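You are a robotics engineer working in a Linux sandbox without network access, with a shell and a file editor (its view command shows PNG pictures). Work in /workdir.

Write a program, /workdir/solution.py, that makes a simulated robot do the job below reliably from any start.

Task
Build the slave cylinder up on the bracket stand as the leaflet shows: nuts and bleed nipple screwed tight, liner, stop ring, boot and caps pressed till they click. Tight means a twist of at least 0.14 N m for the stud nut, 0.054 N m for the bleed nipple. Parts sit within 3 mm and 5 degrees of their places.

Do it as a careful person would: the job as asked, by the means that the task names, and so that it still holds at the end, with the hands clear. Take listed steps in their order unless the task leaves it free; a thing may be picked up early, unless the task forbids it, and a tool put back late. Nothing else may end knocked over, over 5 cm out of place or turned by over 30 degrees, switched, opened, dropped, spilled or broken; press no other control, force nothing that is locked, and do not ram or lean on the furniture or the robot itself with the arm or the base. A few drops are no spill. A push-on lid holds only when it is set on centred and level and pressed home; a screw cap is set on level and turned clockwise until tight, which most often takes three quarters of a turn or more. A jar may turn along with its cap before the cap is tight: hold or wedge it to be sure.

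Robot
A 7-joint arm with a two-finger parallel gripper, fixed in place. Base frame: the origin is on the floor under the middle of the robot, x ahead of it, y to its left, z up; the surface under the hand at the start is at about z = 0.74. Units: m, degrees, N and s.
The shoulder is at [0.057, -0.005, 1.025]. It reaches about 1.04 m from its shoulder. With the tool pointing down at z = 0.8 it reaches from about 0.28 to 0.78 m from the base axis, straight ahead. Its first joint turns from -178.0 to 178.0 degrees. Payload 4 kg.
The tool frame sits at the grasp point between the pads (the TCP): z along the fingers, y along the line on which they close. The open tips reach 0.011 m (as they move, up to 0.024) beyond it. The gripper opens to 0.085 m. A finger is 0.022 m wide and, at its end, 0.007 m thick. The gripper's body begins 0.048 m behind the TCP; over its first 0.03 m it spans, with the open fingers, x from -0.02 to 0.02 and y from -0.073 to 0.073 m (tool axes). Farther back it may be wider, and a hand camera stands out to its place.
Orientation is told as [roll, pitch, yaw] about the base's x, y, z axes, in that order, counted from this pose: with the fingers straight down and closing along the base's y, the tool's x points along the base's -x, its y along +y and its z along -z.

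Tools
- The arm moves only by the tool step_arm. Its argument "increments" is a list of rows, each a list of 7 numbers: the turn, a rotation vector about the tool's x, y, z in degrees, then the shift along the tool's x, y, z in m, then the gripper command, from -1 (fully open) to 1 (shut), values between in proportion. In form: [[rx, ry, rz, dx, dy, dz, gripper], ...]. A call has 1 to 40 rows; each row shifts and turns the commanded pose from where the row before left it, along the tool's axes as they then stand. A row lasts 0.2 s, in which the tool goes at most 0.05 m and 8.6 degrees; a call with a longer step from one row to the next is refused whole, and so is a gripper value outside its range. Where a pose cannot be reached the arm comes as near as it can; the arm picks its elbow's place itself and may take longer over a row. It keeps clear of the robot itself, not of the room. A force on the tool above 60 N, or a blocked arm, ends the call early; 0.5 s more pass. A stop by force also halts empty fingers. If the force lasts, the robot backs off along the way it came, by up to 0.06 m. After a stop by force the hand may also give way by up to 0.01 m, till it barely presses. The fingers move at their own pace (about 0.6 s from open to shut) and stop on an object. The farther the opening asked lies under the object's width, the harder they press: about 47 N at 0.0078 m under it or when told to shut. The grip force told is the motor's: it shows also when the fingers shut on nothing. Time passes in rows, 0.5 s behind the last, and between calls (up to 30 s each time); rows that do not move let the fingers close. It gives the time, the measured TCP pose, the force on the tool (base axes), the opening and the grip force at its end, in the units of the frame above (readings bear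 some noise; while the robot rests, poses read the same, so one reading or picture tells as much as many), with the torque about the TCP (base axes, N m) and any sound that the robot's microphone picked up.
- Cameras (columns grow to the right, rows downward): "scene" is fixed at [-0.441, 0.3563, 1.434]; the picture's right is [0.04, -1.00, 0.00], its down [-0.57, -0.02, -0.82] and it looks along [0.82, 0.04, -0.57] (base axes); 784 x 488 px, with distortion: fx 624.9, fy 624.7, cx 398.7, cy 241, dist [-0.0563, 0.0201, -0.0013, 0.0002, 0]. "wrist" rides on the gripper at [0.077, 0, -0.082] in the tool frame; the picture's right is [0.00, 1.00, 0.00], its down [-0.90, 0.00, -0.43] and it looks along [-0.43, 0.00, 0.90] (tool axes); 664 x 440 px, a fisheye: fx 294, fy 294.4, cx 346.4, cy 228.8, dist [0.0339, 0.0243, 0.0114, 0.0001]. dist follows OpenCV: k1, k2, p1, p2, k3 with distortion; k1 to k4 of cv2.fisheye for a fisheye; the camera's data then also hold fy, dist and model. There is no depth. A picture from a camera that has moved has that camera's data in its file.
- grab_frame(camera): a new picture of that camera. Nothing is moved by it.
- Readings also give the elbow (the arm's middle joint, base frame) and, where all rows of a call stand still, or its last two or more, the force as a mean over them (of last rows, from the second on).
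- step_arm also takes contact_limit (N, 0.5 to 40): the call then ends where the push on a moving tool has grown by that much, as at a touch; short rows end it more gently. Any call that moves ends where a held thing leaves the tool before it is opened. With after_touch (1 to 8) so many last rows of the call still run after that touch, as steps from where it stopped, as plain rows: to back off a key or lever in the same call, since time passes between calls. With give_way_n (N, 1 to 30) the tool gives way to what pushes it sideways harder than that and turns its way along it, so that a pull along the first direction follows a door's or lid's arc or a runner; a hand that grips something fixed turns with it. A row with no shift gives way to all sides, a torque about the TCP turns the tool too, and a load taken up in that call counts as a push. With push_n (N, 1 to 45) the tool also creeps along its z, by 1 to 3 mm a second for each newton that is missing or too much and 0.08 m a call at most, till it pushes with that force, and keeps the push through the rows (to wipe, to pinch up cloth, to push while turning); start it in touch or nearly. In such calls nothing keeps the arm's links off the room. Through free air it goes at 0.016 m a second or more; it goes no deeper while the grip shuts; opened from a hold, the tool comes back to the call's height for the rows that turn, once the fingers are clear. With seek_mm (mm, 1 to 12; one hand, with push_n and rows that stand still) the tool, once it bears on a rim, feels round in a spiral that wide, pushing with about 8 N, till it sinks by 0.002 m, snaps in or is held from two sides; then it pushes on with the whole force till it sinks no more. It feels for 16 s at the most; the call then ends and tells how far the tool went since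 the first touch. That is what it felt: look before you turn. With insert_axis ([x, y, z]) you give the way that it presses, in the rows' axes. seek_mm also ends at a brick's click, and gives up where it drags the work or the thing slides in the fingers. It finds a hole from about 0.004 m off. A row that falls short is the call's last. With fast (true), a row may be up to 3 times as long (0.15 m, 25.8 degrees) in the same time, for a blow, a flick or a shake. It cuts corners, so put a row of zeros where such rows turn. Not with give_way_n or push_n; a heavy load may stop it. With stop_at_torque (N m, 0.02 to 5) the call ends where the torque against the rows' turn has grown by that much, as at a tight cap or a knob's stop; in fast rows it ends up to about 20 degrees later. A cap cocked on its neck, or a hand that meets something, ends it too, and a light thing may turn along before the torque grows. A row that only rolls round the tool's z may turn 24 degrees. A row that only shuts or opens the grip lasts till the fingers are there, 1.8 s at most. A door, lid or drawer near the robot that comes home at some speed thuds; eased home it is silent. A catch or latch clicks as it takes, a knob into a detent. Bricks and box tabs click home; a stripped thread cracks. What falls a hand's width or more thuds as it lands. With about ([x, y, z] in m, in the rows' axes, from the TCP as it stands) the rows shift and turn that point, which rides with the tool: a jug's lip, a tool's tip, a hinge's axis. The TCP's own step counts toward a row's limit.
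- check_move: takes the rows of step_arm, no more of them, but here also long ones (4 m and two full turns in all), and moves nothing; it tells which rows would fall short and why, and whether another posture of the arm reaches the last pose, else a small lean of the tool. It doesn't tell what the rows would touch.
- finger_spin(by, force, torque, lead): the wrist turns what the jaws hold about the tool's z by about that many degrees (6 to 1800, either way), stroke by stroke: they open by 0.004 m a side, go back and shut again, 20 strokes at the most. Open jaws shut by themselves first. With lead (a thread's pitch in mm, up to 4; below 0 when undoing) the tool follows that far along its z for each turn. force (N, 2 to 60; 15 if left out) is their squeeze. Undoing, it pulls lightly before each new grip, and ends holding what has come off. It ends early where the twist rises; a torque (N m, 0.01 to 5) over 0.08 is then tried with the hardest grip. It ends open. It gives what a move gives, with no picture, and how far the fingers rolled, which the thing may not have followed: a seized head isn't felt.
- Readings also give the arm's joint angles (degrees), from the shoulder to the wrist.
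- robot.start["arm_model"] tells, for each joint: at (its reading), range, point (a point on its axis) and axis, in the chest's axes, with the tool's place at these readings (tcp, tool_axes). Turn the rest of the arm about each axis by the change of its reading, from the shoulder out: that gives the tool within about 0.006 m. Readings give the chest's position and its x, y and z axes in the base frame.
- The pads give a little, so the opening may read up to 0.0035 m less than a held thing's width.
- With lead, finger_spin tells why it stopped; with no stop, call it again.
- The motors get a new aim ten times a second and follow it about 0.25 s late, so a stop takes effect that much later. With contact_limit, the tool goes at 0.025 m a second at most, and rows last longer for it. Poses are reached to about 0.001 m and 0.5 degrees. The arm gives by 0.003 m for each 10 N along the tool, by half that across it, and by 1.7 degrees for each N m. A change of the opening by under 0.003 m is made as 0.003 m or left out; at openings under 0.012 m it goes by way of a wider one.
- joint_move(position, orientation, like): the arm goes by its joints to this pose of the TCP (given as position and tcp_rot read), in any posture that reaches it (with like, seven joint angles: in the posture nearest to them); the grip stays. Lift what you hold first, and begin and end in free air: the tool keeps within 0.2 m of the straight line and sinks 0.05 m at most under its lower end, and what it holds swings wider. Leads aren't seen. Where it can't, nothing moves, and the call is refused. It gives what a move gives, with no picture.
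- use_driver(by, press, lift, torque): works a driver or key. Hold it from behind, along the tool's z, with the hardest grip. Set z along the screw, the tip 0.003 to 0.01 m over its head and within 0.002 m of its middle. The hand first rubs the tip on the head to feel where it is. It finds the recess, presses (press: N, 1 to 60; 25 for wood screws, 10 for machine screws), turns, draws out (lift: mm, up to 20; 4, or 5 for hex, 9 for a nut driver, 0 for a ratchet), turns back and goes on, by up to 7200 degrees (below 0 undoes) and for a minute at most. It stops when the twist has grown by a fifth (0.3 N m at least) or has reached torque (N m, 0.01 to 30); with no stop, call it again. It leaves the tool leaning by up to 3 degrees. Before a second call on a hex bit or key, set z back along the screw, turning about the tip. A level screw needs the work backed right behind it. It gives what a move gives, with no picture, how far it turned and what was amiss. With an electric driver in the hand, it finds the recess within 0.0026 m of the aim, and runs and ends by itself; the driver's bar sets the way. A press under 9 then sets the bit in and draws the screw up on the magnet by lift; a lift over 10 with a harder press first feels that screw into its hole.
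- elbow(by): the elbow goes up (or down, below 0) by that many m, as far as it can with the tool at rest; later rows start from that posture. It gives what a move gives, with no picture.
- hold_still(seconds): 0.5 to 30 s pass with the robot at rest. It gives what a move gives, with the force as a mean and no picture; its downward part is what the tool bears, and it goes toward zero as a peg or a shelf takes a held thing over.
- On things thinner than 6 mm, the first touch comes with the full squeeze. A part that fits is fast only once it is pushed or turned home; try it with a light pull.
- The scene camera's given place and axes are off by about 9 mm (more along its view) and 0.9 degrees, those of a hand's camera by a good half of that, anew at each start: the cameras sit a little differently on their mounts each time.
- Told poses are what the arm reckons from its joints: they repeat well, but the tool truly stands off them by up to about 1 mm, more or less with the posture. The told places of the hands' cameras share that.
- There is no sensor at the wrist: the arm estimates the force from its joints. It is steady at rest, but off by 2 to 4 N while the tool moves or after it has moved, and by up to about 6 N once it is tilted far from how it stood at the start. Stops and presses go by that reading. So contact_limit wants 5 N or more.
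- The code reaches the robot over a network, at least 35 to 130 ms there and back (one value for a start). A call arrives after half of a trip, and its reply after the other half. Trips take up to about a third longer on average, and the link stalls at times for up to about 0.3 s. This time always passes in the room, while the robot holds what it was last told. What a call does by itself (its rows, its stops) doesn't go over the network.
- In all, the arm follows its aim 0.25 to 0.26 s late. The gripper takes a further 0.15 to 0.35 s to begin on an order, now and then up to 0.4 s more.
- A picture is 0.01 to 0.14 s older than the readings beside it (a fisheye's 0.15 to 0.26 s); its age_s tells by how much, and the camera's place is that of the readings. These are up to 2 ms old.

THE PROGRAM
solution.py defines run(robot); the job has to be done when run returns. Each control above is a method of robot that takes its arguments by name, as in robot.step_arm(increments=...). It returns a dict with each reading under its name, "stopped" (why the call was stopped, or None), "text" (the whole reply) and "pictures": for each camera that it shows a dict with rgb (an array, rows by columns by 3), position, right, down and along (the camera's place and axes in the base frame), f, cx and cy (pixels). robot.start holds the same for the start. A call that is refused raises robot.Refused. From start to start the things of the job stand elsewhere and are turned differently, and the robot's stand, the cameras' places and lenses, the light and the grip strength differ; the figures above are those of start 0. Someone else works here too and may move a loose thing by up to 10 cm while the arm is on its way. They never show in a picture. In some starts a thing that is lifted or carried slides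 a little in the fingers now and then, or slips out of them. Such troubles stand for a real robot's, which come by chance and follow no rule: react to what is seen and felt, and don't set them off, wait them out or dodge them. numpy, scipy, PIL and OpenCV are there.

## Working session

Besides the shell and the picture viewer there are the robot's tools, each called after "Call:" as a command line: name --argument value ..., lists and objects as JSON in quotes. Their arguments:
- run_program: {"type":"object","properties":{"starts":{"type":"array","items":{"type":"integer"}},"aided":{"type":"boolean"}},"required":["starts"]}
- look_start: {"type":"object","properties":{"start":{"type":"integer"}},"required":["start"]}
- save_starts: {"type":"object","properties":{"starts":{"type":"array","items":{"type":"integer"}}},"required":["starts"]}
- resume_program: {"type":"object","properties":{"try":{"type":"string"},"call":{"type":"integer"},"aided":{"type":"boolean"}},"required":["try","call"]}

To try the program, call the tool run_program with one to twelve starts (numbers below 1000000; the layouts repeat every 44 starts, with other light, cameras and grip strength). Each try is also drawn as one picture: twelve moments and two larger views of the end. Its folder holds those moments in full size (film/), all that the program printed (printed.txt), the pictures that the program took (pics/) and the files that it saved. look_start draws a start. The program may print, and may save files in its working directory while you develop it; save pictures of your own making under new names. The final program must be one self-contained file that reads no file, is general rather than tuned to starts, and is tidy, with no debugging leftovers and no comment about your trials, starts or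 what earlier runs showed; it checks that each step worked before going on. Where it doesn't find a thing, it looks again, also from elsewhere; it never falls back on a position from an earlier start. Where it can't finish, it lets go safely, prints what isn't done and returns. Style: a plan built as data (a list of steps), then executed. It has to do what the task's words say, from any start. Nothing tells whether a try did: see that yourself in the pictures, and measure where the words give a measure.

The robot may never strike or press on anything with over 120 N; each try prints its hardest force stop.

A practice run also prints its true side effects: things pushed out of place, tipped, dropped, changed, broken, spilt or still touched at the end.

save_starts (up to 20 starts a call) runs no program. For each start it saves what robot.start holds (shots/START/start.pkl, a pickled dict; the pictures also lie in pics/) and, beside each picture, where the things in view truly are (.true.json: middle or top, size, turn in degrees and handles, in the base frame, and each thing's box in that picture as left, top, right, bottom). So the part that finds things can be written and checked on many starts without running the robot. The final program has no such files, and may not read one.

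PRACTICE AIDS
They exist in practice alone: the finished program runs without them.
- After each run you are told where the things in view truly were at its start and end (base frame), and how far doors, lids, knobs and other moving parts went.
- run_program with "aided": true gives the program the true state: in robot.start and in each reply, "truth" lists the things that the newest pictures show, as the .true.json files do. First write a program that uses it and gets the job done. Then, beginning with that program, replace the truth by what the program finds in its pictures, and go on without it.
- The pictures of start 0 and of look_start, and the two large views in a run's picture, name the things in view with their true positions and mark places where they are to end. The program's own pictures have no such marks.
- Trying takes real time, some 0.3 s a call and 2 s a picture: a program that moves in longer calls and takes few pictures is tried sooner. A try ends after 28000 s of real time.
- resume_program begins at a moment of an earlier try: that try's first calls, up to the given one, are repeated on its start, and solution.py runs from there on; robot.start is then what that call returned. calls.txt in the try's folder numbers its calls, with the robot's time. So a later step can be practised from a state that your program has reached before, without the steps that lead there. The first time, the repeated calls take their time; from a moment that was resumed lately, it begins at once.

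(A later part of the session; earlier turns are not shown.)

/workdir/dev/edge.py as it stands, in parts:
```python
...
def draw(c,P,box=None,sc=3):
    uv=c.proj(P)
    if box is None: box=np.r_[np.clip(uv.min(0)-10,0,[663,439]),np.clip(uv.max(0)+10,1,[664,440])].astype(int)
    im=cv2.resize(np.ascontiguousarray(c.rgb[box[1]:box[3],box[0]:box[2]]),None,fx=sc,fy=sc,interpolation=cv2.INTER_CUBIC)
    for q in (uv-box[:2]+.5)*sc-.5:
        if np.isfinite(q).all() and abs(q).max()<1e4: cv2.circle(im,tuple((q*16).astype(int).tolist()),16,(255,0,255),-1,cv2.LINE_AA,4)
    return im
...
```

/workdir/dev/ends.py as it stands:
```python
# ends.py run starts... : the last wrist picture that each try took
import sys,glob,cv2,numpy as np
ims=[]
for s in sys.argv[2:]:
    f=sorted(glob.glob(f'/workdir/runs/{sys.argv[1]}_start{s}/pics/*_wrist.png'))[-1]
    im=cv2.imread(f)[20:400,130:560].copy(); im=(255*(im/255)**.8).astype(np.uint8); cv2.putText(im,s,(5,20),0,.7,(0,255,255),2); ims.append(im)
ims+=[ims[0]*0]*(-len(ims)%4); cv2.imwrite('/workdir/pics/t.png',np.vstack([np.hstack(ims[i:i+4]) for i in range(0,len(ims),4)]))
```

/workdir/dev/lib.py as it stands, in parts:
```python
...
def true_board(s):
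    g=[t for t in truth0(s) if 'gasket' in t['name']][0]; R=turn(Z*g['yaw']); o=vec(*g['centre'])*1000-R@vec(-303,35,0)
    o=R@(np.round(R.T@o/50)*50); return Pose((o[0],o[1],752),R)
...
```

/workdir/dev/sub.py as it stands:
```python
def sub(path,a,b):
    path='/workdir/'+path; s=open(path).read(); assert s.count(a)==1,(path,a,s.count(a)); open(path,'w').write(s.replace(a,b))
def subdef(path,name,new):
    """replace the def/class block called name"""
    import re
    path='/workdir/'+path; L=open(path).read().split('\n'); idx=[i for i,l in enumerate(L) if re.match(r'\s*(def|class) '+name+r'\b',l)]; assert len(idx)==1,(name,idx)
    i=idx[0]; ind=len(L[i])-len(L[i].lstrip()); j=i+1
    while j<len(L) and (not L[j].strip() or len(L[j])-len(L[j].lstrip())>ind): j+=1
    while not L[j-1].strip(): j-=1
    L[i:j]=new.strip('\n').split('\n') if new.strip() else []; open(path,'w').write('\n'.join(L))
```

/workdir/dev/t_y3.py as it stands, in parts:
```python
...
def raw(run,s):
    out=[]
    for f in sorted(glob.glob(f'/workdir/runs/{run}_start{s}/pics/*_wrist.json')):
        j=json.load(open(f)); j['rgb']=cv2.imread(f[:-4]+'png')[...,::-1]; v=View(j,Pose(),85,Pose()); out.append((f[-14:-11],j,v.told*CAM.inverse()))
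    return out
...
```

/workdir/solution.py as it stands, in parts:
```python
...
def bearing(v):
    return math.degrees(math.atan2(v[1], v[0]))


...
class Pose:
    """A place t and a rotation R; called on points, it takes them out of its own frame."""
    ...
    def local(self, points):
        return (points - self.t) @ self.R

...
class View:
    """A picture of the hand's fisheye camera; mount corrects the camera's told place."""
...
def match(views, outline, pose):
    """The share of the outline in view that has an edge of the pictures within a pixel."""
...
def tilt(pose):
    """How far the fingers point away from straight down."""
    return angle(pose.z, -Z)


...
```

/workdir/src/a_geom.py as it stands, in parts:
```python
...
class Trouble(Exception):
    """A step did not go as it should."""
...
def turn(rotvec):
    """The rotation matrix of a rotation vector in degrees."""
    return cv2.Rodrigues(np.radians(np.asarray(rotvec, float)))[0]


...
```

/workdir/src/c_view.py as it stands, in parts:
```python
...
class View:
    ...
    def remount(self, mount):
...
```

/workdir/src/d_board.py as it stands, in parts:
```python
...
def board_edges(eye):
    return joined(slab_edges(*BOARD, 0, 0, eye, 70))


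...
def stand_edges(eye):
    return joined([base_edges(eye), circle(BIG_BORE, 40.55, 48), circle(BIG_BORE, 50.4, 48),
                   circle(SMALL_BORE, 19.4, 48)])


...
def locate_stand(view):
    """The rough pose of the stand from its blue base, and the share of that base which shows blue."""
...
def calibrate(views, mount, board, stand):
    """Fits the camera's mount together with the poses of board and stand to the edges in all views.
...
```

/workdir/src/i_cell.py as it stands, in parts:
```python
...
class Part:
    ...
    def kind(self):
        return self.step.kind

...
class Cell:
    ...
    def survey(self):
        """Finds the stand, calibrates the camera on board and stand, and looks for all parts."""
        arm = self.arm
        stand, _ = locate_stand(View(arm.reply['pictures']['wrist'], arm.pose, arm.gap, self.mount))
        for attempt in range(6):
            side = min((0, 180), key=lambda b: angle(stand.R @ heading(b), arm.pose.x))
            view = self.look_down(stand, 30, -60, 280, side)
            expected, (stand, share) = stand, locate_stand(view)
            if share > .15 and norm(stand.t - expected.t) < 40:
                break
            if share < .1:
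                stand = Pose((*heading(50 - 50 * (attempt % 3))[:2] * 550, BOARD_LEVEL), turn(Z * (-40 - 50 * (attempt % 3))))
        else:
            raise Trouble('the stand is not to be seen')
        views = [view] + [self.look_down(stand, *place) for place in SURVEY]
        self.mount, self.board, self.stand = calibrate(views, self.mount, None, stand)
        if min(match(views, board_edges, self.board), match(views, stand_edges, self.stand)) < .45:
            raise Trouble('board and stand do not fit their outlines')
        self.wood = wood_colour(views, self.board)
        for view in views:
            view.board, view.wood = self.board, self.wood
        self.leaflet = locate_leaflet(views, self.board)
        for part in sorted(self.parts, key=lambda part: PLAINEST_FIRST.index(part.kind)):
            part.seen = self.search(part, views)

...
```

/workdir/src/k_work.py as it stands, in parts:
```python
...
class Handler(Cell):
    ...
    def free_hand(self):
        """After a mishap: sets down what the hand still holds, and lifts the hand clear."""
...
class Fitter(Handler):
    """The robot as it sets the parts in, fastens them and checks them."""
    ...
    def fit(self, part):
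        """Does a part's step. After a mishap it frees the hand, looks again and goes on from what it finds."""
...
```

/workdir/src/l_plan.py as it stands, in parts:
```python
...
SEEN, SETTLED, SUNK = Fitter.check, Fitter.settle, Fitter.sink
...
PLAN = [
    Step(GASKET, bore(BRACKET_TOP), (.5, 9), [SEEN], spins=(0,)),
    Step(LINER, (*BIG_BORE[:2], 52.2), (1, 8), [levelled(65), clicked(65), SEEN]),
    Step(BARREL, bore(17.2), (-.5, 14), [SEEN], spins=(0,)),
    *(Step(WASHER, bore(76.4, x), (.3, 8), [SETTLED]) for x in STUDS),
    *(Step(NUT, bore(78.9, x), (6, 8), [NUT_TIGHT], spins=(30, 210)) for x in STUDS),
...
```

Call:
run_program --starts '[146,147,148,149,150,151,152,153,154,155,156,157]'

```text
start 146: the program ran to its end; ended at 1386 s after 556 calls; force stops 0; side effects: none; picture: runs/088_start146/film.png
truly, at the start (base frame, m): flange gasket middle [0.535, 0.303, 0.761], turned -90.0 degrees; cylinder barrel middle [0.424, 0.183, 0.793], turned -90.0 degrees; thick washer middle [0.435, 0.315, 0.761], turned -90.0 degrees; thick washer middle [0.435, 0.265, 0.761], turned -90.0 degrees; return spring middle [0.367, -0.323, 0.769], turned 37.0 degrees; cup seal middle [0.623, -0.331, 0.745], turned -153.0 degrees; cylinder piston middle [0.591, -0.389, 0.765], turned -115.0 degrees; clutch rod middle [0.545, -0.355, 0.789], turned -90.0 degrees; steel liner middle [0.53, 0.185, 0.76], turned -90.0 degrees; stud nut middle [0.38, 0.315, 0.763], turned -90.0 degrees; stud nut middle [0.38, 0.265, 0.763], turned -90.0 degrees; brass stop ring middle [0.444, -0.336, 0.756], turned -25.0 degrees; bleed nipple middle [0.397, -0.4, 0.758], turned -48.0 degrees; red dust cap middle [0.539, -0.381, 0.758], turned 159.0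 degrees; rubber boot middle [0.335, -0.411, 0.77], turned -113.0 degrees; blue rod tip middle [0.443, -0.439, 0.748], turned 163.0 degrees
truly, at the end (base frame, m): flange gasket middle [0.497, -0.088, 0.821], turned -90.0 degrees; cylinder barrel middle [0.501, -0.087, 0.81], turned -90.0 degrees; thick washer middle [0.497, -0.127, 0.83], turned -105.0 degrees; thick washer middle [0.497, -0.047, 0.83], turned -108.0 degrees; clutch rod middle [0.497, -0.085, 0.868], turned -107.0 degrees; steel liner middle [0.497, 0.025, 0.812], turned -115.0 degrees; stud nut middle [0.497, -0.128, 0.834], turned -162.0 degrees; stud nut middle [0.497, -0.048, 0.834], turned -161.0 degrees; bleed nipple middle [0.464, -0.085, 0.845], turned 119.0 degrees; red dust cap middle [0.464, -0.085, 0.856], turned -176.0 degrees; rubber boot middle [0.497, -0.085, 0.862], turned -108.0 degrees; blue rod tip middle [0.497, -0.085, 0.903], turned 179.0 degrees; bracket stand middle [0.497, -0.03, 0.797], turned -90.0 degrees; slave cylinder job board middle [0.435, -0.03, 0.758], turned -90.0 degrees; slave cylinder leaflet middle [0.714, 0.077, 0.873], turned -91.0 degrees; box spanner middle [0.32, 0.24, 0.812], turned -90.0 degrees
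Mishap: the cup seal is no longer where it was.
The slave cylinder is built.

start 147: the program ran to its end; ended at 1371 s after 549 calls; force stops 0; side effects: none; picture: runs/088_start147/film.png
truly, at the start (base frame, m): flange gasket middle [0.306, 0.592, 0.761], turned -45.0 degrees; cylinder barrel middle [0.311, 0.429, 0.793], turned -45.0 degrees; thick washer middle [0.226, 0.53, 0.761], turned -45.0 degrees; thick washer middle [0.262, 0.495, 0.761], turned -45.0 degrees; return spring middle [0.808, 0.023, 0.751], turned -137.0 degrees; cup seal middle [0.653, 0.037, 0.757], turned -105.0 degrees; cylinder piston middle [0.676, -0.004, 0.765], turned -146.0 degrees; clutch rod middle [0.778, 0.134, 0.789], turned -45.0 degrees; steel liner middle [0.406, 0.499, 0.76], turned 57.0 degrees; stud nut middle [0.187, 0.491, 0.763], turned -45.0 degrees; stud nut middle [0.223, 0.456, 0.763], turned -45.0 degrees; brass stop ring middle [0.622, -0.033, 0.756], turned -28.0 degrees; bleed nipple middle [0.725, 0.209, 0.758], turned -169.0 degrees; red dust cap middle [0.624, 0.139, 0.758], turned -143.0 degrees; rubber boot middle [0.749, 0.098, 0.77], turned -18.0 degrees; blue rod tip middle [0.874, 0.076, 0.749], turned 8.0 degrees
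truly, at the end (base frame, m): flange gasket middle [0.555, 0.289, 0.821], turned -45.0 degrees; cylinder barrel middle [0.557, 0.291, 0.81], turned -45.0 degrees; thick washer middle [0.582, 0.26, 0.83], turned -97.0 degrees; thick washer middle [0.526, 0.317, 0.83], turned -13.0 degrees; clutch rod middle [0.554, 0.29, 0.868], turned -114.0 degrees; steel liner middle [0.475, 0.369, 0.812], turned -15.0 degrees; stud nut middle [0.583, 0.26, 0.834], turned -117.0 degrees; stud nut middle [0.527, 0.317, 0.834], turned -117.0 degrees; bleed nipple middle [0.53, 0.267, 0.845], turned 173.0 degrees; red dust cap middle [0.53, 0.267, 0.856], turned -124.0 degrees; rubber boot middle [0.553, 0.29, 0.862], turned -13.0 degrees; blue rod tip middle [0.554, 0.29, 0.903], turned -57.0 degrees; bracket stand middle [0.514, 0.33, 0.797], turned -45.0 degrees; slave cylinder job board middle [0.47, 0.286, 0.758], turned -45.0 degrees; slave cylinder leaflet middle [0.755, 0.446, 0.873], turned -50.0 degrees; box spanner middle [0.198, 0.396, 0.812], turned -45.0 degrees
Mishap: the bleed nipple does not go in.
The slave cylinder is built.

start 148: the program ran to its end; ended at 1612 s after 632 calls; force stops 0; side effects: none; picture: runs/088_start148/film.png
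truly, at the start (base frame, m): flange gasket middle [0.164, 0.663, 0.761], turned -45.0 degrees; cylinder barrel middle [0.17, 0.5, 0.793], turned -45.0 degrees; thick washer middle [0.085, 0.601, 0.761], turned -45.0 degrees; thick washer middle [0.12, 0.566, 0.761], turned -45.0 degrees; return spring middle [0.514, 0.176, 0.769], turned 54.0 degrees; cup seal middle [0.499, 0.047, 0.757], turned -51.0 degrees; cylinder piston middle [0.675, 0.182, 0.765], turned -159.0 degrees; clutch rod middle [0.636, 0.205, 0.789], turned -45.0 degrees; steel liner middle [0.244, 0.576, 0.76], turned -45.0 degrees; stud nut middle [0.046, 0.562, 0.763], turned -45.0 degrees; stud nut middle [0.081, 0.527, 0.763], turned -45.0 degrees; brass stop ring middle [0.623, 0.275, 0.756], turned 41.0 degrees; bleed nipple middle [0.259, 0.259, 0.758], turned -41.0 degrees; rubber boot middle [0.491, 0.269, 0.77], turned -115.0 degrees; blue rod tip middle [0.537, 0.326, 0.76], turned 91.0 degrees; bracket stand middle [0.373, 0.401, 0.797], turned -45.0 degrees
truly, at the end (base frame, m): flange gasket middle [0.414, 0.359, 0.821], turned -45.0 degrees; cylinder barrel middle [0.417, 0.362, 0.81], turned -45.0 degrees; thick washer middle [0.442, 0.332, 0.83], turned -96.0 degrees; thick washer middle [0.385, 0.389, 0.83], turned -111.0 degrees; clutch rod middle [0.413, 0.361, 0.868], turned -17.0 degrees; steel liner middle [0.334, 0.44, 0.812], turned -156.0 degrees; stud nut middle [0.442, 0.331, 0.834], turned -116.0 degrees; stud nut middle [0.385, 0.388, 0.834], turned 62.0 degrees; bleed nipple middle [0.39, 0.337, 0.845], turned 105.0 degrees; red dust cap middle [0.39, 0.337, 0.856], turned -117.0 degrees; rubber boot middle [0.413, 0.361, 0.862], turned 76.0 degrees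; blue rod tip middle [0.413, 0.361, 0.903], turned 17.0 degrees; bracket stand middle [0.373, 0.401, 0.797], turned -45.0 degrees; slave cylinder job board middle [0.329, 0.357, 0.758], turned -45.0 degrees; slave cylinder leaflet middle [0.533, 0.603, 0.873], turned -52.0 degrees; box spanner middle [0.057, 0.467, 0.812], turned -44.0 degrees
Mishap: a move was stopped: the held thing left the tool; the commanded pose is now the measured one.
Mishap: the spring is not gripped.
Mishap: a move was stopped: the held thing left the tool; the commanded pose is now the measured one.
Mishap: the blue tip has slid in the fingers.
The slave cylinder is built.

start 149: the program ran to its end; ended at 925 s after 297 calls; force stops 0; side effects: none; picture: runs/088_start149/film.png
truly, at the start (base frame, m): flange gasket middle [0.635, 0.353, 0.761], turned -90.0 degrees; cylinder barrel middle [0.645, 0.24, 0.793], turned 179.0 degrees; thick washer middle [0.535, 0.365, 0.761], turned -90.0 degrees; thick washer middle [0.535, 0.315, 0.761], turned -90.0 degrees; return spring middle [0.634, -0.418, 0.752], turned -14.0 degrees; cup seal middle [0.549, -0.202, 0.757], turned -122.0 degrees; cylinder piston middle [0.722, -0.361, 0.752], turned -89.0 degrees; clutch rod middle [0.645, -0.305, 0.789], turned -90.0 degrees; steel liner middle [0.402, 0.428, 0.756], turned -121.0 degrees; stud nut middle [0.48, 0.365, 0.763], turned -90.0 degrees; stud nut middle [0.48, 0.315, 0.763], turned -90.0 degrees; brass stop ring middle [0.7, -0.275, 0.753], turned 68.0 degrees; bleed nipple middle [0.584, -0.315, 0.758], turned 18.0 degrees; red dust cap middle [0.449, -0.253, 0.758], turned -173.0 degrees; rubber boot middle [0.441, -0.305, 0.77], turned 68.0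 degrees; blue rod tip middle [0.577, -0.138, 0.76], turned 56.0 degrees
truly, at the end (base frame, m): flange gasket middle [0.597, -0.038, 0.821], turned -90.0 degrees; cylinder barrel middle [0.591, 0.198, 0.78], turned 145.0 degrees; thick washer middle [0.535, 0.365, 0.761], turned -90.0 degrees; thick washer middle [0.535, 0.315, 0.761], turned -90.0 degrees; return spring middle [0.634, -0.418, 0.752], turned -14.0 degrees; cup seal middle [0.549, -0.202, 0.757], turned -122.0 degrees; cylinder piston middle [0.722, -0.361, 0.752], turned -89.0 degrees; clutch rod middle [0.645, -0.305, 0.789], turned -90.0 degrees; steel liner middle [0.597, 0.075, 0.812], turned -145.0 degrees; stud nut middle [0.48, 0.365, 0.763], turned -90.0 degrees; stud nut middle [0.48, 0.315, 0.763], turned -90.0 degrees; brass stop ring middle [0.7, -0.275, 0.753], turned 68.0 degrees; bleed nipple middle [0.584, -0.315, 0.758], turned 18.0 degrees; red dust cap middle [0.449, -0.253, 0.758], turned -173.0 degrees; rubber boot middle [0.441, -0.305, 0.77], turned 68.0 degrees; blue rod tip middle [0.577, -0.138, 0.76], turned 56.0 degrees
Mishap: a move was stopped: the held thing left the tool; the commanded pose is now the measured one.
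Mishap: the barrel is not to be seen.
Mishap: the barrel is not to be seen.
Stopped: the barrel could not be fitted.
Not fitted: barrel, washer, washer, nut, nut, spring, cup seal, piston, stop ring, bleed nipple, red cap, rod, boot, blue tip

start 150: the program ran to its end; ended at 1375 s after 556 calls; force stops 1, the hardest at 60 N; side effects: none; picture: runs/088_start150/film.png
truly, at the start (base frame, m): flange gasket middle [0.535, 0.403, 0.761], turned -90.0 degrees; cylinder barrel middle [0.423, 0.283, 0.793], turned -90.0 degrees; thick washer middle [0.435, 0.415, 0.761], turned -90.0 degrees; thick washer middle [0.435, 0.365, 0.761], turned -90.0 degrees; return spring middle [0.511, -0.114, 0.769], turned -177.0 degrees; cup seal middle [0.47, -0.313, 0.757], turned -150.0 degrees; cylinder piston middle [0.619, -0.169, 0.752], turned 89.0 degrees; clutch rod middle [0.545, -0.255, 0.789], turned -90.0 degrees; steel liner middle [0.53, 0.285, 0.76], turned -90.0 degrees; stud nut middle [0.38, 0.415, 0.763], turned -90.0 degrees; stud nut middle [0.38, 0.365, 0.763], turned -90.0 degrees; brass stop ring middle [0.481, -0.242, 0.756], turned 119.0 degrees; bleed nipple middle [0.59, -0.247, 0.758], turned 0.0 degrees; red dust cap middle [0.584, -0.109, 0.758], turned -147.0 degrees; rubber boot middle [0.547, -0.323, 0.77], turned -119.0 degrees; blue rod tip middle [0.589, -0.074, 0.76], turned -112.0 degrees
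truly, at the end (base frame, m): flange gasket middle [0.497, 0.012, 0.821], turned -90.0 degrees; cylinder barrel middle [0.5, 0.012, 0.81], turned -90.0 degrees; thick washer middle [0.496, -0.027, 0.83], turned -82.0 degrees; thick washer middle [0.497, 0.052, 0.83], turned -113.0 degrees; clutch rod middle [0.497, 0.015, 0.868], turned -110.0 degrees; steel liner middle [0.497, 0.125, 0.812], turned -116.0 degrees; stud nut middle [0.497, -0.028, 0.834], turned -164.0 degrees; stud nut middle [0.497, 0.052, 0.834], turned 19.0 degrees; bleed nipple middle [0.464, 0.014, 0.845], turned 137.0 degrees; red dust cap middle [0.464, 0.014, 0.856], turned -173.0 degrees; rubber boot middle [0.497, 0.014, 0.862], turned -113.0 degrees; blue rod tip middle [0.497, 0.015, 0.903], turned -138.0 degrees; bracket stand middle [0.497, 0.07, 0.797], turned -90.0 degrees; slave cylinder job board middle [0.435, 0.07, 0.758], turned -90.0 degrees; slave cylinder leaflet middle [0.736, 0.101, 0.873], turned -83.0 degrees; box spanner middle [0.32, 0.34, 0.812], turned -90.0 degrees
The slave cylinder is built.

start 151: the program ran to its end; ended at 1307 s after 499 calls; force stops 0; side effects: none; picture: runs/088_start151/film.png
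truly, at the start (base frame, m): flange gasket middle [0.27, 0.628, 0.761], turned -45.0 degrees; cylinder barrel middle [0.276, 0.464, 0.793], turned -45.0 degrees; thick washer middle [0.191, 0.566, 0.761], turned -45.0 degrees; thick washer middle [0.226, 0.53, 0.761], turned -45.0 degrees; return spring middle [0.768, 0.117, 0.769], turned -151.0 degrees; cup seal middle [0.614, 0.157, 0.757], turned -97.0 degrees; cylinder piston middle [0.689, -0.033, 0.752], turned -135.0 degrees; clutch rod middle [0.742, 0.17, 0.789], turned -45.0 degrees; steel liner middle [0.35, 0.541, 0.76], turned -45.0 degrees; stud nut middle [0.152, 0.527, 0.763], turned -45.0 degrees; stud nut middle [0.187, 0.491, 0.763], turned -45.0 degrees; brass stop ring middle [0.728, 0.225, 0.756], turned 147.0 degrees; bleed nipple middle [0.552, 0.039, 0.758], turned -114.0 degrees; red dust cap middle [0.729, 0.132, 0.758], turned 74.0 degrees; rubber boot middle [0.701, 0.055, 0.77], turned -162.0 degrees; blue rod tip middle [0.66, 0.216, 0.76], turned -88.0 degrees
truly, at the end (base frame, m): flange gasket middle [0.52, 0.324, 0.821], turned -45.0 degrees; cylinder barrel middle [0.522, 0.326, 0.81], turned -45.0 degrees; thick washer middle [0.547, 0.296, 0.83], turned -66.0 degrees; thick washer middle [0.491, 0.352, 0.83], turned -83.0 degrees; clutch rod middle [0.518, 0.325, 0.868], turned 79.0 degrees; steel liner middle [0.44, 0.404, 0.812], turned -115.0 degrees; stud nut middle [0.548, 0.295, 0.834], turned -110.0 degrees; stud nut middle [0.492, 0.352, 0.834], turned 68.0 degrees; bleed nipple middle [0.495, 0.302, 0.845], turned 144.0 degrees; red dust cap middle [0.495, 0.302, 0.856], turned 2.0 degrees; rubber boot middle [0.518, 0.325, 0.862], turned -112.0 degrees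; blue rod tip middle [0.518, 0.325, 0.903], turned -69.0 degrees; bracket stand middle [0.479, 0.365, 0.797], turned -45.0 degrees; slave cylinder job board middle [0.435, 0.321, 0.758], turned -45.0 degrees; slave cylinder leaflet middle [0.693, 0.503, 0.873], turned -40.0 degrees; box spanner middle [0.163, 0.431, 0.812], turned -45.0 degrees
The slave cylinder is built.

start 152: the program ran to its end; ended at 36 s after 21 calls; force stops 0; side effects: none; picture: runs/088_start152/film.png
truly, at the start (base frame, m): flange gasket middle [0.164, 0.663, 0.761], turned -45.0 degrees; cylinder barrel middle [0.17, 0.5, 0.793], turned -45.0 degrees; thick washer middle [0.085, 0.601, 0.761], turned -45.0 degrees; thick washer middle [0.12, 0.566, 0.761], turned -45.0 degrees; return spring middle [0.502, 0.305, 0.769], turned -124.0 degrees; cup seal middle [0.66, 0.152, 0.757], turned 7.0 degrees; cylinder piston middle [0.477, 0.269, 0.765], turned -48.0 degrees; clutch rod middle [0.636, 0.205, 0.789], turned -45.0 degrees; steel liner middle [0.244, 0.576, 0.76], turned -45.0 degrees; stud nut middle [0.046, 0.562, 0.763], turned -45.0 degrees; stud nut middle [0.081, 0.527, 0.763], turned -45.0 degrees; brass stop ring middle [0.452, 0.069, 0.756], turned -111.0 degrees; bleed nipple middle [0.561, 0.06, 0.758], turned -177.0 degrees; red dust cap middle [0.699, 0.167, 0.758], turned -56.0 degrees; rubber boot middle [0.554, 0.257, 0.77], turned -122.0 degrees; blue rod tip middle [0.48, 0.192, 0.76], turned -47.0 degrees
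truly, at the end (base frame, m): flange gasket middle [0.164, 0.663, 0.761], turned -45.0 degrees; cylinder barrel middle [0.17, 0.5, 0.793], turned -45.0 degrees; thick washer middle [0.085, 0.601, 0.761], turned -45.0 degrees; thick washer middle [0.12, 0.566, 0.761], turned -45.0 degrees; return spring middle [0.502, 0.305, 0.769], turned -124.0 degrees; cup seal middle [0.66, 0.152, 0.757], turned 7.0 degrees; cylinder piston middle [0.477, 0.269, 0.765], turned -48.0 degrees; clutch rod middle [0.636, 0.205, 0.789], turned -45.0 degrees; steel liner middle [0.244, 0.576, 0.76], turned -45.0 degrees; stud nut middle [0.046, 0.562, 0.763], turned -45.0 degrees; stud nut middle [0.081, 0.527, 0.763], turned -45.0 degrees; brass stop ring middle [0.452, 0.069, 0.756], turned -111.0 degrees; bleed nipple middle [0.561, 0.06, 0.758], turned -177.0 degrees; red dust cap middle [0.699, 0.167, 0.758], turned -56.0 degrees; rubber boot middle [0.554, 0.257, 0.77], turned -122.0 degrees; blue rod tip middle [0.48, 0.192, 0.76], turned -47.0 degrees
Stopped: board and stand do not fit their outlines.
Not fitted: gasket, liner, barrel, washer, washer, nut, nut, spring, cup seal, piston, stop ring, bleed nipple, red cap, rod, boot, blue tip

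start 153: the program ran to its end; ended at 1261 s after 509 calls; force stops 0; side effects: none; picture: runs/088_start153/film.png
truly, at the start (base frame, m): flange gasket middle [0.235, 0.592, 0.761], turned -45.0 degrees; cylinder barrel middle [0.241, 0.429, 0.793], turned -45.0 degrees; thick washer middle [0.156, 0.53, 0.761], turned -45.0 degrees; thick washer middle [0.191, 0.495, 0.761], turned -45.0 degrees; return spring middle [0.769, 0.125, 0.769], turned -87.0 degrees; cup seal middle [0.652, 0.066, 0.757], turned -67.0 degrees; cylinder piston middle [0.744, 0.163, 0.765], turned -118.0 degrees; clutch rod middle [0.707, 0.134, 0.789], turned -45.0 degrees; steel liner middle [0.346, 0.506, 0.76], turned -118.0 degrees; stud nut middle [0.117, 0.491, 0.763], turned -45.0 degrees; stud nut middle [0.152, 0.456, 0.763], turned -45.0 degrees; brass stop ring middle [0.646, -0.001, 0.756], turned -109.0 degrees; bleed nipple middle [0.32, 0.204, 0.758], turned -35.0 degrees; red dust cap middle [0.709, 0.02, 0.746], turned -141.0 degrees; rubber boot middle [0.636, 0.151, 0.77], turned -5.0 degrees; blue rod tip middle [0.642, 0.25, 0.76], turned -11.0 degrees
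truly, at the end (base frame, m): flange gasket middle [0.484, 0.288, 0.821], turned -45.0 degrees; cylinder barrel middle [0.486, 0.291, 0.81], turned -45.0 degrees; thick washer middle [0.512, 0.26, 0.83], turned -98.0 degrees; thick washer middle [0.456, 0.317, 0.83], turned -116.0 degrees; clutch rod middle [0.482, 0.289, 0.868], turned 149.0 degrees; steel liner middle [0.404, 0.369, 0.812], turned -99.0 degrees; stud nut middle [0.512, 0.26, 0.834], turned -111.0 degrees; stud nut middle [0.456, 0.317, 0.834], turned -111.0 degrees; bleed nipple middle [0.459, 0.267, 0.845], turned 152.0 degrees; red dust cap middle [0.459, 0.267, 0.856], turned -123.0 degrees; rubber boot middle [0.482, 0.29, 0.862], turned 45.0 degrees; blue rod tip middle [0.482, 0.289, 0.903], turned 10.0 degrees; bracket stand middle [0.443, 0.33, 0.797], turned -45.0 degrees; slave cylinder job board middle [0.399, 0.286, 0.758], turned -45.0 degrees; slave cylinder leaflet middle [0.553, 0.545, 0.873], turned -46.0 degrees; box spanner middle [0.127, 0.396, 0.812], turned -45.0 degrees
Mishap: a move was stopped: stopped in row 3: the held thing left the tool; the commanded pose is now the measured one.
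Mishap: the rod is no longer where it was.
The slave cylinder is built.

start 154: the program ran to its end; ended at 1404 s after 546 calls; force stops 0; side effects: none; picture: runs/088_start154/film.png
truly, at the start (base frame, m): flange gasket middle [0.199, 0.699, 0.761], turned -45.0 degrees; cylinder barrel middle [0.205, 0.535, 0.793], turned -45.0 degrees; thick washer middle [0.12, 0.636, 0.761], turned -45.0 degrees; thick washer middle [0.156, 0.601, 0.761], turned -45.0 degrees; return spring middle [0.581, 0.257, 0.769], turned 100.0 degrees; cup seal middle [0.705, 0.295, 0.752], turned -43.0 degrees; cylinder piston middle [0.728, 0.216, 0.765], turned -96.0 degrees; clutch rod middle [0.672, 0.24, 0.789], turned -45.0 degrees; steel liner middle [0.292, 0.613, 0.76], turned 131.0 degrees; stud nut middle [0.081, 0.598, 0.763], turned -45.0 degrees; stud nut middle [0.117, 0.562, 0.763], turned -45.0 degrees; brass stop ring middle [0.626, 0.108, 0.756], turned -97.0 degrees; bleed nipple middle [0.61, 0.22, 0.758], turned -157.0 degrees; red dust cap middle [0.47, 0.17, 0.758], turned 147.0 degrees; blue rod tip middle [0.661, 0.2, 0.76], turned 146.0 degrees; box spanner middle [0.092, 0.502, 0.812], turned -45.0 degrees
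truly, at the end (base frame, m): flange gasket middle [0.45, 0.395, 0.821], turned -46.0 degrees; cylinder barrel middle [0.452, 0.398, 0.81], turned -45.0 degrees; thick washer middle [0.477, 0.367, 0.83], turned -112.0 degrees; thick washer middle [0.421, 0.423, 0.83], turned -111.0 degrees; clutch rod middle [0.448, 0.397, 0.868], turned 131.0 degrees; steel liner middle [0.369, 0.475, 0.812], turned 34.0 degrees; stud nut middle [0.477, 0.367, 0.834], turned -118.0 degrees; stud nut middle [0.421, 0.424, 0.834], turned 62.0 degrees; bleed nipple middle [0.424, 0.373, 0.845], turned 54.0 degrees; red dust cap middle [0.424, 0.373, 0.856], turned 170.0 degrees; rubber boot middle [0.448, 0.396, 0.862], turned -112.0 degrees; blue rod tip middle [0.448, 0.397, 0.903], turned 166.0 degrees; bracket stand middle [0.408, 0.436, 0.797], turned -45.0 degrees; slave cylinder job board middle [0.364, 0.393, 0.758], turned -45.0 degrees; slave cylinder leaflet middle [0.586, 0.621, 0.873], turned -50.0 degrees; box spanner middle [0.092, 0.502, 0.812], turned -45.0 degrees
The slave cylinder is built.

start 155: the program ran to its end; ended at 1364 s after 543 calls; force stops 0; side effects: none; picture: runs/088_start155/film.png
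truly, at the start (base frame, m): flange gasket middle [0.27, 0.628, 0.761], turned -45.0 degrees; cylinder barrel middle [0.276, 0.464, 0.793], turned -45.0 degrees; thick washer middle [0.191, 0.566, 0.761], turned -45.0 degrees; thick washer middle [0.226, 0.53, 0.761], turned -45.0 degrees; return spring middle [0.647, 0.071, 0.769], turned -116.0 degrees; cup seal middle [0.72, 0.068, 0.757], turned -120.0 degrees; cylinder piston middle [0.744, 0.272, 0.752], turned 136.0 degrees; clutch rod middle [0.742, 0.17, 0.789], turned -45.0 degrees; steel liner middle [0.35, 0.541, 0.76], turned -45.0 degrees; stud nut middle [0.152, 0.527, 0.763], turned -45.0 degrees; stud nut middle [0.187, 0.491, 0.763], turned -45.0 degrees; brass stop ring middle [0.824, 0.154, 0.756], turned 147.0 degrees; bleed nipple middle [0.761, 0.114, 0.758], turned -10.0 degrees; red dust cap middle [0.754, 0.194, 0.758], turned 115.0 degrees; rubber boot middle [0.672, 0.172, 0.77], turned 80.0 degrees; blue rod tip middle [0.619, 0.006, 0.76], turned 171.0 degrees
truly, at the end (base frame, m): flange gasket middle [0.52, 0.324, 0.821], turned -45.0 degrees; cylinder barrel middle [0.522, 0.328, 0.81], turned -46.0 degrees; thick washer middle [0.547, 0.297, 0.83], turned -93.0 degrees; clutch rod middle [0.518, 0.327, 0.868], turned 80.0 degrees; steel liner middle [0.44, 0.405, 0.812], turned -115.0 degrees; stud nut middle [0.548, 0.297, 0.834], turned -110.0 degrees; stud nut middle [0.492, 0.353, 0.834], turned -114.0 degrees; bleed nipple middle [0.495, 0.304, 0.845], turned 140.0 degrees; red dust cap middle [0.495, 0.304, 0.856], turned 14.0 degrees; rubber boot middle [0.518, 0.327, 0.862], turned 131.0 degrees; blue rod tip middle [0.518, 0.327, 0.903], turned -169.0 degrees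; bracket stand middle [0.479, 0.366, 0.797], turned -45.0 degrees; slave cylinder job board middle [0.435, 0.322, 0.758], turned -45.0 degrees; slave cylinder leaflet middle [0.642, 0.543, 0.873], turned -52.0 degrees; box spanner middle [0.163, 0.432, 0.812], turned -44.0 degrees
The slave cylinder is built.

start 156: the program ran to its end; ended at 826 s after 347 calls; force stops 0; side effects: none; picture: runs/088_start156/film.png
truly, at the start (base frame, m): flange gasket middle [0.199, 0.699, 0.761], turned -45.0 degrees; cylinder barrel middle [0.205, 0.535, 0.793], turned -45.0 degrees; thick washer middle [0.12, 0.636, 0.761], turned -45.0 degrees; thick washer middle [0.156, 0.601, 0.761], turned -45.0 degrees; return spring middle [0.552, 0.163, 0.769], turned -156.0 degrees; cup seal middle [0.724, 0.219, 0.757], turned -74.0 degrees; cylinder piston middle [0.528, 0.225, 0.765], turned -103.0 degrees; clutch rod middle [0.672, 0.24, 0.789], turned -45.0 degrees; steel liner middle [0.279, 0.612, 0.76], turned -45.0 degrees; stud nut middle [0.081, 0.598, 0.763], turned -45.0 degrees; stud nut middle [0.117, 0.562, 0.763], turned -45.0 degrees; brass stop ring middle [0.625, 0.11, 0.756], turned -137.0 degrees; bleed nipple middle [0.675, 0.194, 0.758], turned 78.0 degrees; red dust cap middle [0.535, 0.065, 0.758], turned -142.0 degrees; rubber boot middle [0.646, 0.283, 0.77], turned 126.0 degrees; blue rod tip middle [0.486, 0.132, 0.76], turned 171.0 degrees
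truly, at the end (base frame, m): flange gasket middle [0.429, 0.415, 0.821], turned -45.0 degrees; cylinder barrel middle [0.205, 0.536, 0.793], turned -45.0 degrees; thick washer middle [0.12, 0.637, 0.761], turned -45.0 degrees; thick washer middle [0.155, 0.602, 0.761], turned -45.0 degrees; return spring middle [0.551, 0.163, 0.769], turned -156.0 degrees; cup seal middle [0.724, 0.22, 0.757], turned -74.0 degrees; cylinder piston middle [0.527, 0.226, 0.765], turned -103.0 degrees; clutch rod middle [0.671, 0.241, 0.789], turned -45.0 degrees; steel liner middle [0.349, 0.495, 0.821], turned -107.0 degrees; stud nut middle [0.081, 0.598, 0.763], turned -45.0 degrees; stud nut middle [0.116, 0.563, 0.763], turned -45.0 degrees; brass stop ring middle [0.625, 0.111, 0.756], turned -137.0 degrees; bleed nipple middle [0.675, 0.195, 0.758], turned 78.0 degrees; red dust cap middle [0.534, 0.066, 0.758], turned -142.0 degrees; rubber boot middle [0.646, 0.284, 0.77], turned 126.0 degrees; blue rod tip middle [0.486, 0.132, 0.76], turned 171.0 degrees
Mishap: a move was stopped: stopped in row 3: the held thing left the tool; the commanded pose is now the measured one.
Mishap: a move was stopped: stopped in row 3: the held thing left the tool; the commanded pose is now the measured one.
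Mishap: the liner does not click.
Mishap: the liner does not click.
Mishap: the liner does not click.
Mishap: the liner is not to be seen.
Mishap: the liner is not to be seen.
Stopped: the liner could not be fitted.
Not fitted: liner, barrel, washer, washer, nut, nut, spring, cup seal, piston, stop ring, bleed nipple, red cap, rod, boot, blue tip

start 157: the program ran to its end; ended at 1290 s after 517 calls; force stops 0; side effects: none; picture: runs/088_start157/film.png
truly, at the start (base frame, m): flange gasket middle [0.27, 0.628, 0.761], turned -45.0 degrees; cylinder barrel middle [0.276, 0.464, 0.793], turned -45.0 degrees; thick washer middle [0.191, 0.566, 0.761], turned -45.0 degrees; thick washer middle [0.226, 0.53, 0.761], turned -45.0 degrees; return spring middle [0.546, 0.078, 0.769], turned 6.0 degrees; cup seal middle [0.622, 0.175, 0.757], turned 138.0 degrees; cylinder piston middle [0.77, 0.258, 0.752], turned 131.0 degrees; clutch rod middle [0.742, 0.17, 0.789], turned -45.0 degrees; steel liner middle [0.35, 0.541, 0.76], turned -45.0 degrees; stud nut middle [0.152, 0.527, 0.763], turned -45.0 degrees; stud nut middle [0.187, 0.491, 0.763], turned -45.0 degrees; brass stop ring middle [0.708, 0.032, 0.756], turned 46.0 degrees; bleed nipple middle [0.644, 0.127, 0.758], turned 108.0 degrees; red dust cap middle [0.687, 0.276, 0.758], turned -136.0 degrees; rubber boot middle [0.626, 0.017, 0.77], turned 98.0 degrees; blue rod tip middle [0.757, 0.146, 0.76], turned 40.0 degrees
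truly, at the end (base frame, m): cylinder barrel middle [0.522, 0.327, 0.81], turned -45.0 degrees; thick washer middle [0.492, 0.352, 0.83], turned -113.0 degrees; clutch rod middle [0.519, 0.326, 0.868], turned 97.0 degrees; steel liner middle [0.44, 0.404, 0.812], turned -116.0 degrees; stud nut middle [0.491, 0.353, 0.834], turned 62.0 degrees; bleed nipple middle [0.495, 0.302, 0.845], turned 117.0 degrees; red dust cap middle [0.495, 0.302, 0.856], turned -115.0 degrees; rubber boot middle [0.519, 0.326, 0.862], turned 148.0 degrees; blue rod tip middle [0.519, 0.326, 0.903], turned -149.0 degrees; bracket stand middle [0.479, 0.365, 0.797], turned -45.0 degrees; slave cylinder job board middle [0.435, 0.322, 0.758], turned -45.0 degrees; slave cylinder leaflet middle [0.613, 0.571, 0.873], turned -50.0 degrees; box spanner middle [0.163, 0.431, 0.812], turned -45.0 degrees
The slave cylinder is built.
```

```bash
cd /workdir/dev; cmp ../solution.py solution_088.py && echo same; cat > t_y7.py <<'E'
from t_y3 import *
R=raw('088',152); V=[View(j,t,85,Pose()) for _,j,t in R[1:8]]
print([ (n,t.t.round()) for n,j,t in R])
st,sh=locate_stand(V[0]); print('rough',st.t,bearing(st.x),sh)
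m,b,s=calibrate(V,Pose(),None,st); print(m.t,b.t,bearing(b.x),s.t,bearing(s.x),match(V,board_edges,b),match(V,stand_edges,s),true_board(152).t)
ims=[]
for v in V[:6]:
    im=v.rgb.copy().astype(np.uint8); draw(v,im,b(board_edges(b.local(v.pose.t))[0])); draw(v,im,s(stand_edges(s.local(v.pose.t))[0]),(0,255,0)); ims.append(cv2.resize(im,(531,352)))
P=raw('088',156); print(' '.join('%s:(%d,%d,%d|%d)'%(n,*t.t,tilt(t)) for n,j,t in P[:40]))
E
cat >> t_y7.py <<'E'
k=[i for i,(n,j,t) in enumerate(P) if i>9 and t.t[1]<530 and t.t[0]<400 and t.t[2]<885][:6]
for i in k:
    n,j,t=P[i]; im=cv2.resize(j['rgb'].copy(),(531,352)); cv2.putText(im,'156 '+n,(5,18),0,.6,(255,255,0),2); ims.append(im)
ims+=[ims[0]*0]*(-len(ims)%3)
cv2.imwrite('/workdir/pics/t.png',np.vstack([np.hstack(ims[i:i+3]) for i in range(0,len(ims),3)])[...,::-1])
E
python t_y7.py; sed -n '/^def calibrate/,/^def wood/p' ../src/d_board.py; sed -n '/^def sought/,/^def /p' ../src/*.py | head -24; sed -n '/^def locate_stand/,/^def /p' ../src/d_board.py | tail -16
```

```text
same
[('000', array([ 522.,  152., 1090.])), ('004', array([ 331.,  368., 1032.])), ('008', array([167., 580., 972.])), ('012', array([167., 580., 971.])), ('015', array([331., 364., 922.])), ('019', array([479., 174., 972.])), ('023', array([499.,  68., 972.])), ('027', array([386., 114., 972.]))]
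rough [331.65 436.63 752.  ] -57.00000000000001 0.3197864
[-1.79 -5.34 15.21] [352.82 421.24 752.42] -54.58691842266412 [352.48 421.82 752.42] -52.2940584867951 0.23814328960645811 0.4564546016059296 [353.55 424.26 752.  ]
000:(353,279,1094|0) 004:(358,407,1032|0) 007:(196,577,972|0) 011:(196,577,972|0) 014:(401,400,922|0) 018:(585,245,971|0) 022:(627,146,972|0) 026:(507,167,972|0) 030:(196,699,805|0) 034:(198,697,800|10) 044:(448,394,878|9) 051:(447,397,865|0) 055:(278,611,804|0) 060:(279,611,798|0) 073:(257,589,902|0) 077:(257,589,902|0) 081:(258,589,902|0) 084:(279,613,804|0) 090:(280,613,799|0) 273:(369,474,864|0) 276:(368,396,1031|0) 279:(348,495,865|0) 284:(342,489,864|11) 288:(355,489,863|11) 290:(368,475,901|0) 294:(368,475,902|0) 297:(368,475,902|0) 301:(197,564,971|0) 304:(197,565,971|0) 307:(403,389,921|0) 310:(587,234,971|0) 313:(629,135,971|0) 316:(509,155,972|0) 320:(98,593,921|0) 323:(197,452,921|0) 326:(360,516,942|0) 330:(481,396,942|0) 333:(311,296,922|0) 336:(467,170,902|0) 339:(581,57,901|0)
def calibrate(views, mount, board, stand):
    """Fits the camera's mount together with the poses of board and stand to the edges in all views.

    It begins with the stand alone, sought in each view by itself. With board None, the board is taken to lie under it.
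    """
    def varied(step):
        flat = vec(0, 0, step[12], 0, 0, 0)
        return (mount * Pose(step[:3], turn(step[3:6] / 4)),
                (board or stand).nudged(flat + vec(*step[6:8], 0, 0, 0, step[8] / 4)),
                stand.nudged(flat + vec(*step[9:11], 0, 0, 0, step[11] / 4)))

    for reach in (0, 0, 9, 6, 4, 3, 2, 2):
        matches, bodies = [], [(2, stand_edges), (1, board_edges)] if reach else [(2, stand_edges)]
        for (number, view), (body, outline) in itertools.product(enumerate(views), bodies):
            pose = varied(np.zeros(13))[body] if reach else sought(view, outline, stand, 35)
            points, tangents = outline(pose.local(view.pose.t))
            found, pixels, normals = view.edges(pose(points), tangents @ pose.R.T, reach or 2)
            matches.append((number, body, points[found], pixels, normals))

        def residuals(step):
            poses = varied(step)
            eyes = [view.told * poses[0] + slip for view, slip in zip(views, step[13:].reshape(-1, 3))]
            return np.concatenate([((views[k].project(poses[body](p), eyes[k]) - px) * n).sum(1)
                                   for k, body, p, px, n in matches])

        spread = np.r_[np.full(3, 5.), np.full(3, 2.), np.full(6, 10.), 1, np.full(3 * len(views), .15)]
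        mount, fitted, stand = varied(solve(residuals, len(spread), reach / 6 or 2, spread))
        board = fitted if reach else board
        for view in views:
            view.remount(mount)
    return mount, board, stand


def sought(view, outline, pose, reach):
    """The pose shifted to where the view speaks most for the outline, and fitted there."""
    points, tangents = outline(pose.local(view.pose.t))
    points, tangents = pose(points), tangents @ pose.R.T
    shift = max(grid((-reach, reach + 1, -reach, reach + 1), 2.5).reshape(-1, 3),
                key=lambda shift: view.support(points + shift, tangents)[0][0])
    return fit_pose([view], outline, pose + shift, moves(0, 1, 2, 5), (6, 4, 3))


def calibrate(views, mount, board, stand):
    size, best = (round((x1 - x0) / 3), round((y1 - y0) / 3)), (-1, None)
    for yaw in range(0, 180, 3):
        frame = Pose((*view.pose.t[:2], BOARD_LEVEL + STAND_BASE_TOP), turn(Z * yaw))
        seen, _ = plan_view(view, is_blue, frame(grid((-600, 600, -600, 600), 3)))
        inside, around = (cv2.boxFilter(seen, -1, (size[0] + k, size[1] + k), normalize=False) for k in (0, 12))
        score = inside / (size[0] * size[1]) - (around - inside) / (12 * (size[0] + size[1] + 12))
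        row, column = np.unravel_index(score.argmax(), score.shape)
        if score.max() > best[0]:
            best = score.max(), Pose(frame((3 * column - 600, 3 * row - 600, -STAND_BASE_TOP)), frame.R)
    share, middle = best
    if middle.y[:2] @ middle.t[:2] < 0:
        middle = middle * Pose(R=turn(Z * 180))
    return middle * Pose((-(x0 + x1) / 2, -(y0 + y1) / 2, 0)), share


def wood_colour(views, board):
```

View /workdir/pics/t.png

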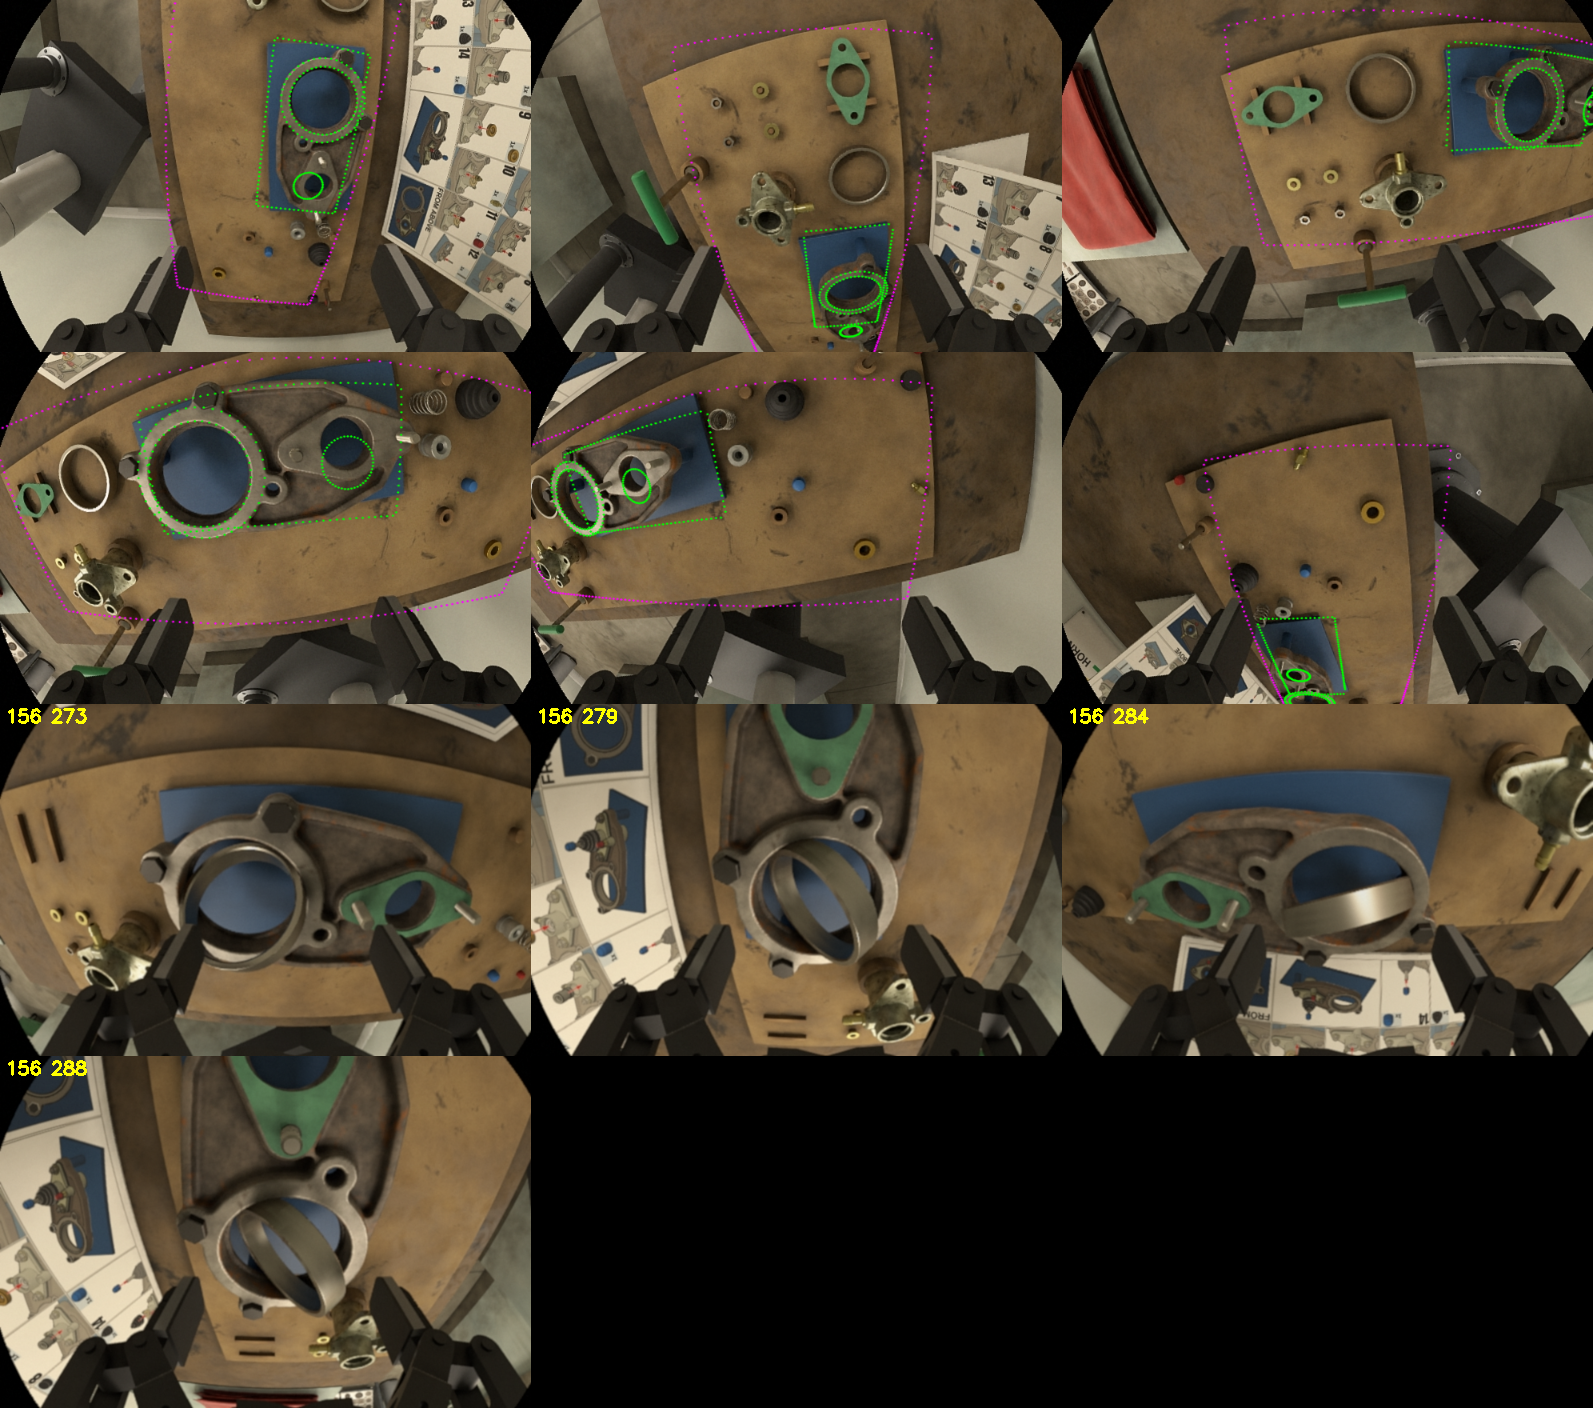

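```bash
cd /workdir; cat > /tmp/ed4.py <<'E'
import sys; sys.path.insert(0,'/workdir/dev')
from sub import *
sub('src/i_cell.py','''        self.mount, self.board, self.stand = calibrate(views, self.mount, None, stand)
        if min(match(views, board_edges, self.board), match(views, stand_edges, self.stand)) < .45:
            raise Trouble('board and stand do not fit their outlines')
''','''        for skew in (0, 8, -8, 16, -16):  # the blue base tells the stand's turn only roughly
            self.mount, self.board, self.stand = calibrate(views, Pose(), None, stand * Pose(R=turn(Z * skew)))
            if min(match(views, board_edges, self.board), match(views, stand_edges, self.stand)) >= .45:
                break
            for view in views:
                view.remount(Pose())
        else:
            raise Trouble('board and stand do not fit their outlines')
''')
E
python /tmp/ed4.py; grep -n "def remount" -A6 src/c_view.py; cd dev; cat > t_y8.py <<'E'
from t_y3 import *
R=raw('088',152); V=[View(j,t,85,Pose()) for _,j,t in R[1:8]]
st,sh=locate_stand(V[0])
for skew in (0,8,-8,16):
    m,b,s=calibrate(V,Pose(),None,st*Pose(R=turn(Z*skew))); q=match(V,board_edges,b),match(V,stand_edges,s); print(skew,m.t,b.t,bearing(b.x),s.t,bearing(s.x),q)
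    if min(q)>=.45: break
    for v in V: v.remount(Pose())
E
timeout 90 python t_y8.py; python ends.py 088 146 147 148 150 151 153 154 155 157 149; cat > e39.py <<'E'

PLAN[0].finish=[SEEN]
def run(robot):
    f=Fitter(robot,PLAN); f.survey(); print([p.kind.name for p in f.parts if not p.seen]); f.fit(f.parts[0]); f.free_hand(); print('gasket fitted')
E
```

```text
19:    def remount(self, mount):
20-        self.pose = self.told * mount
21-        hand = np.zeros(self.rgb.shape[:2], np.uint8)
22-        for block in hand_blocks(self.gap)[:-2]:
23-            cv2.fillConvexPoly(hand, cv2.convexHull(self.project(self.tool(block)).round().astype(np.int32)), 1)
24-        rows, columns = np.indices(hand.shape)
25-        hand[np.hypot(columns - self.centre[0], rows - self.centre[1]) > 1.15 * self.focal[0]] = 1
0 [-1.79 -5.34 15.21] [352.82 421.24 752.42] -54.58691842266412 [352.48 421.82 752.42] -52.2940584867951 (np.float64(0.23814328960645811), np.float64(0.4564546016059296))
8 [-1.63 -5.11 15.7 ] [354.84 423.96 752.58] -45.0157549679037 [354.64 423.99 752.58] -44.94036029252153 (np.float64(0.9136316337148803), np.float64(0.6872659176029963))
```

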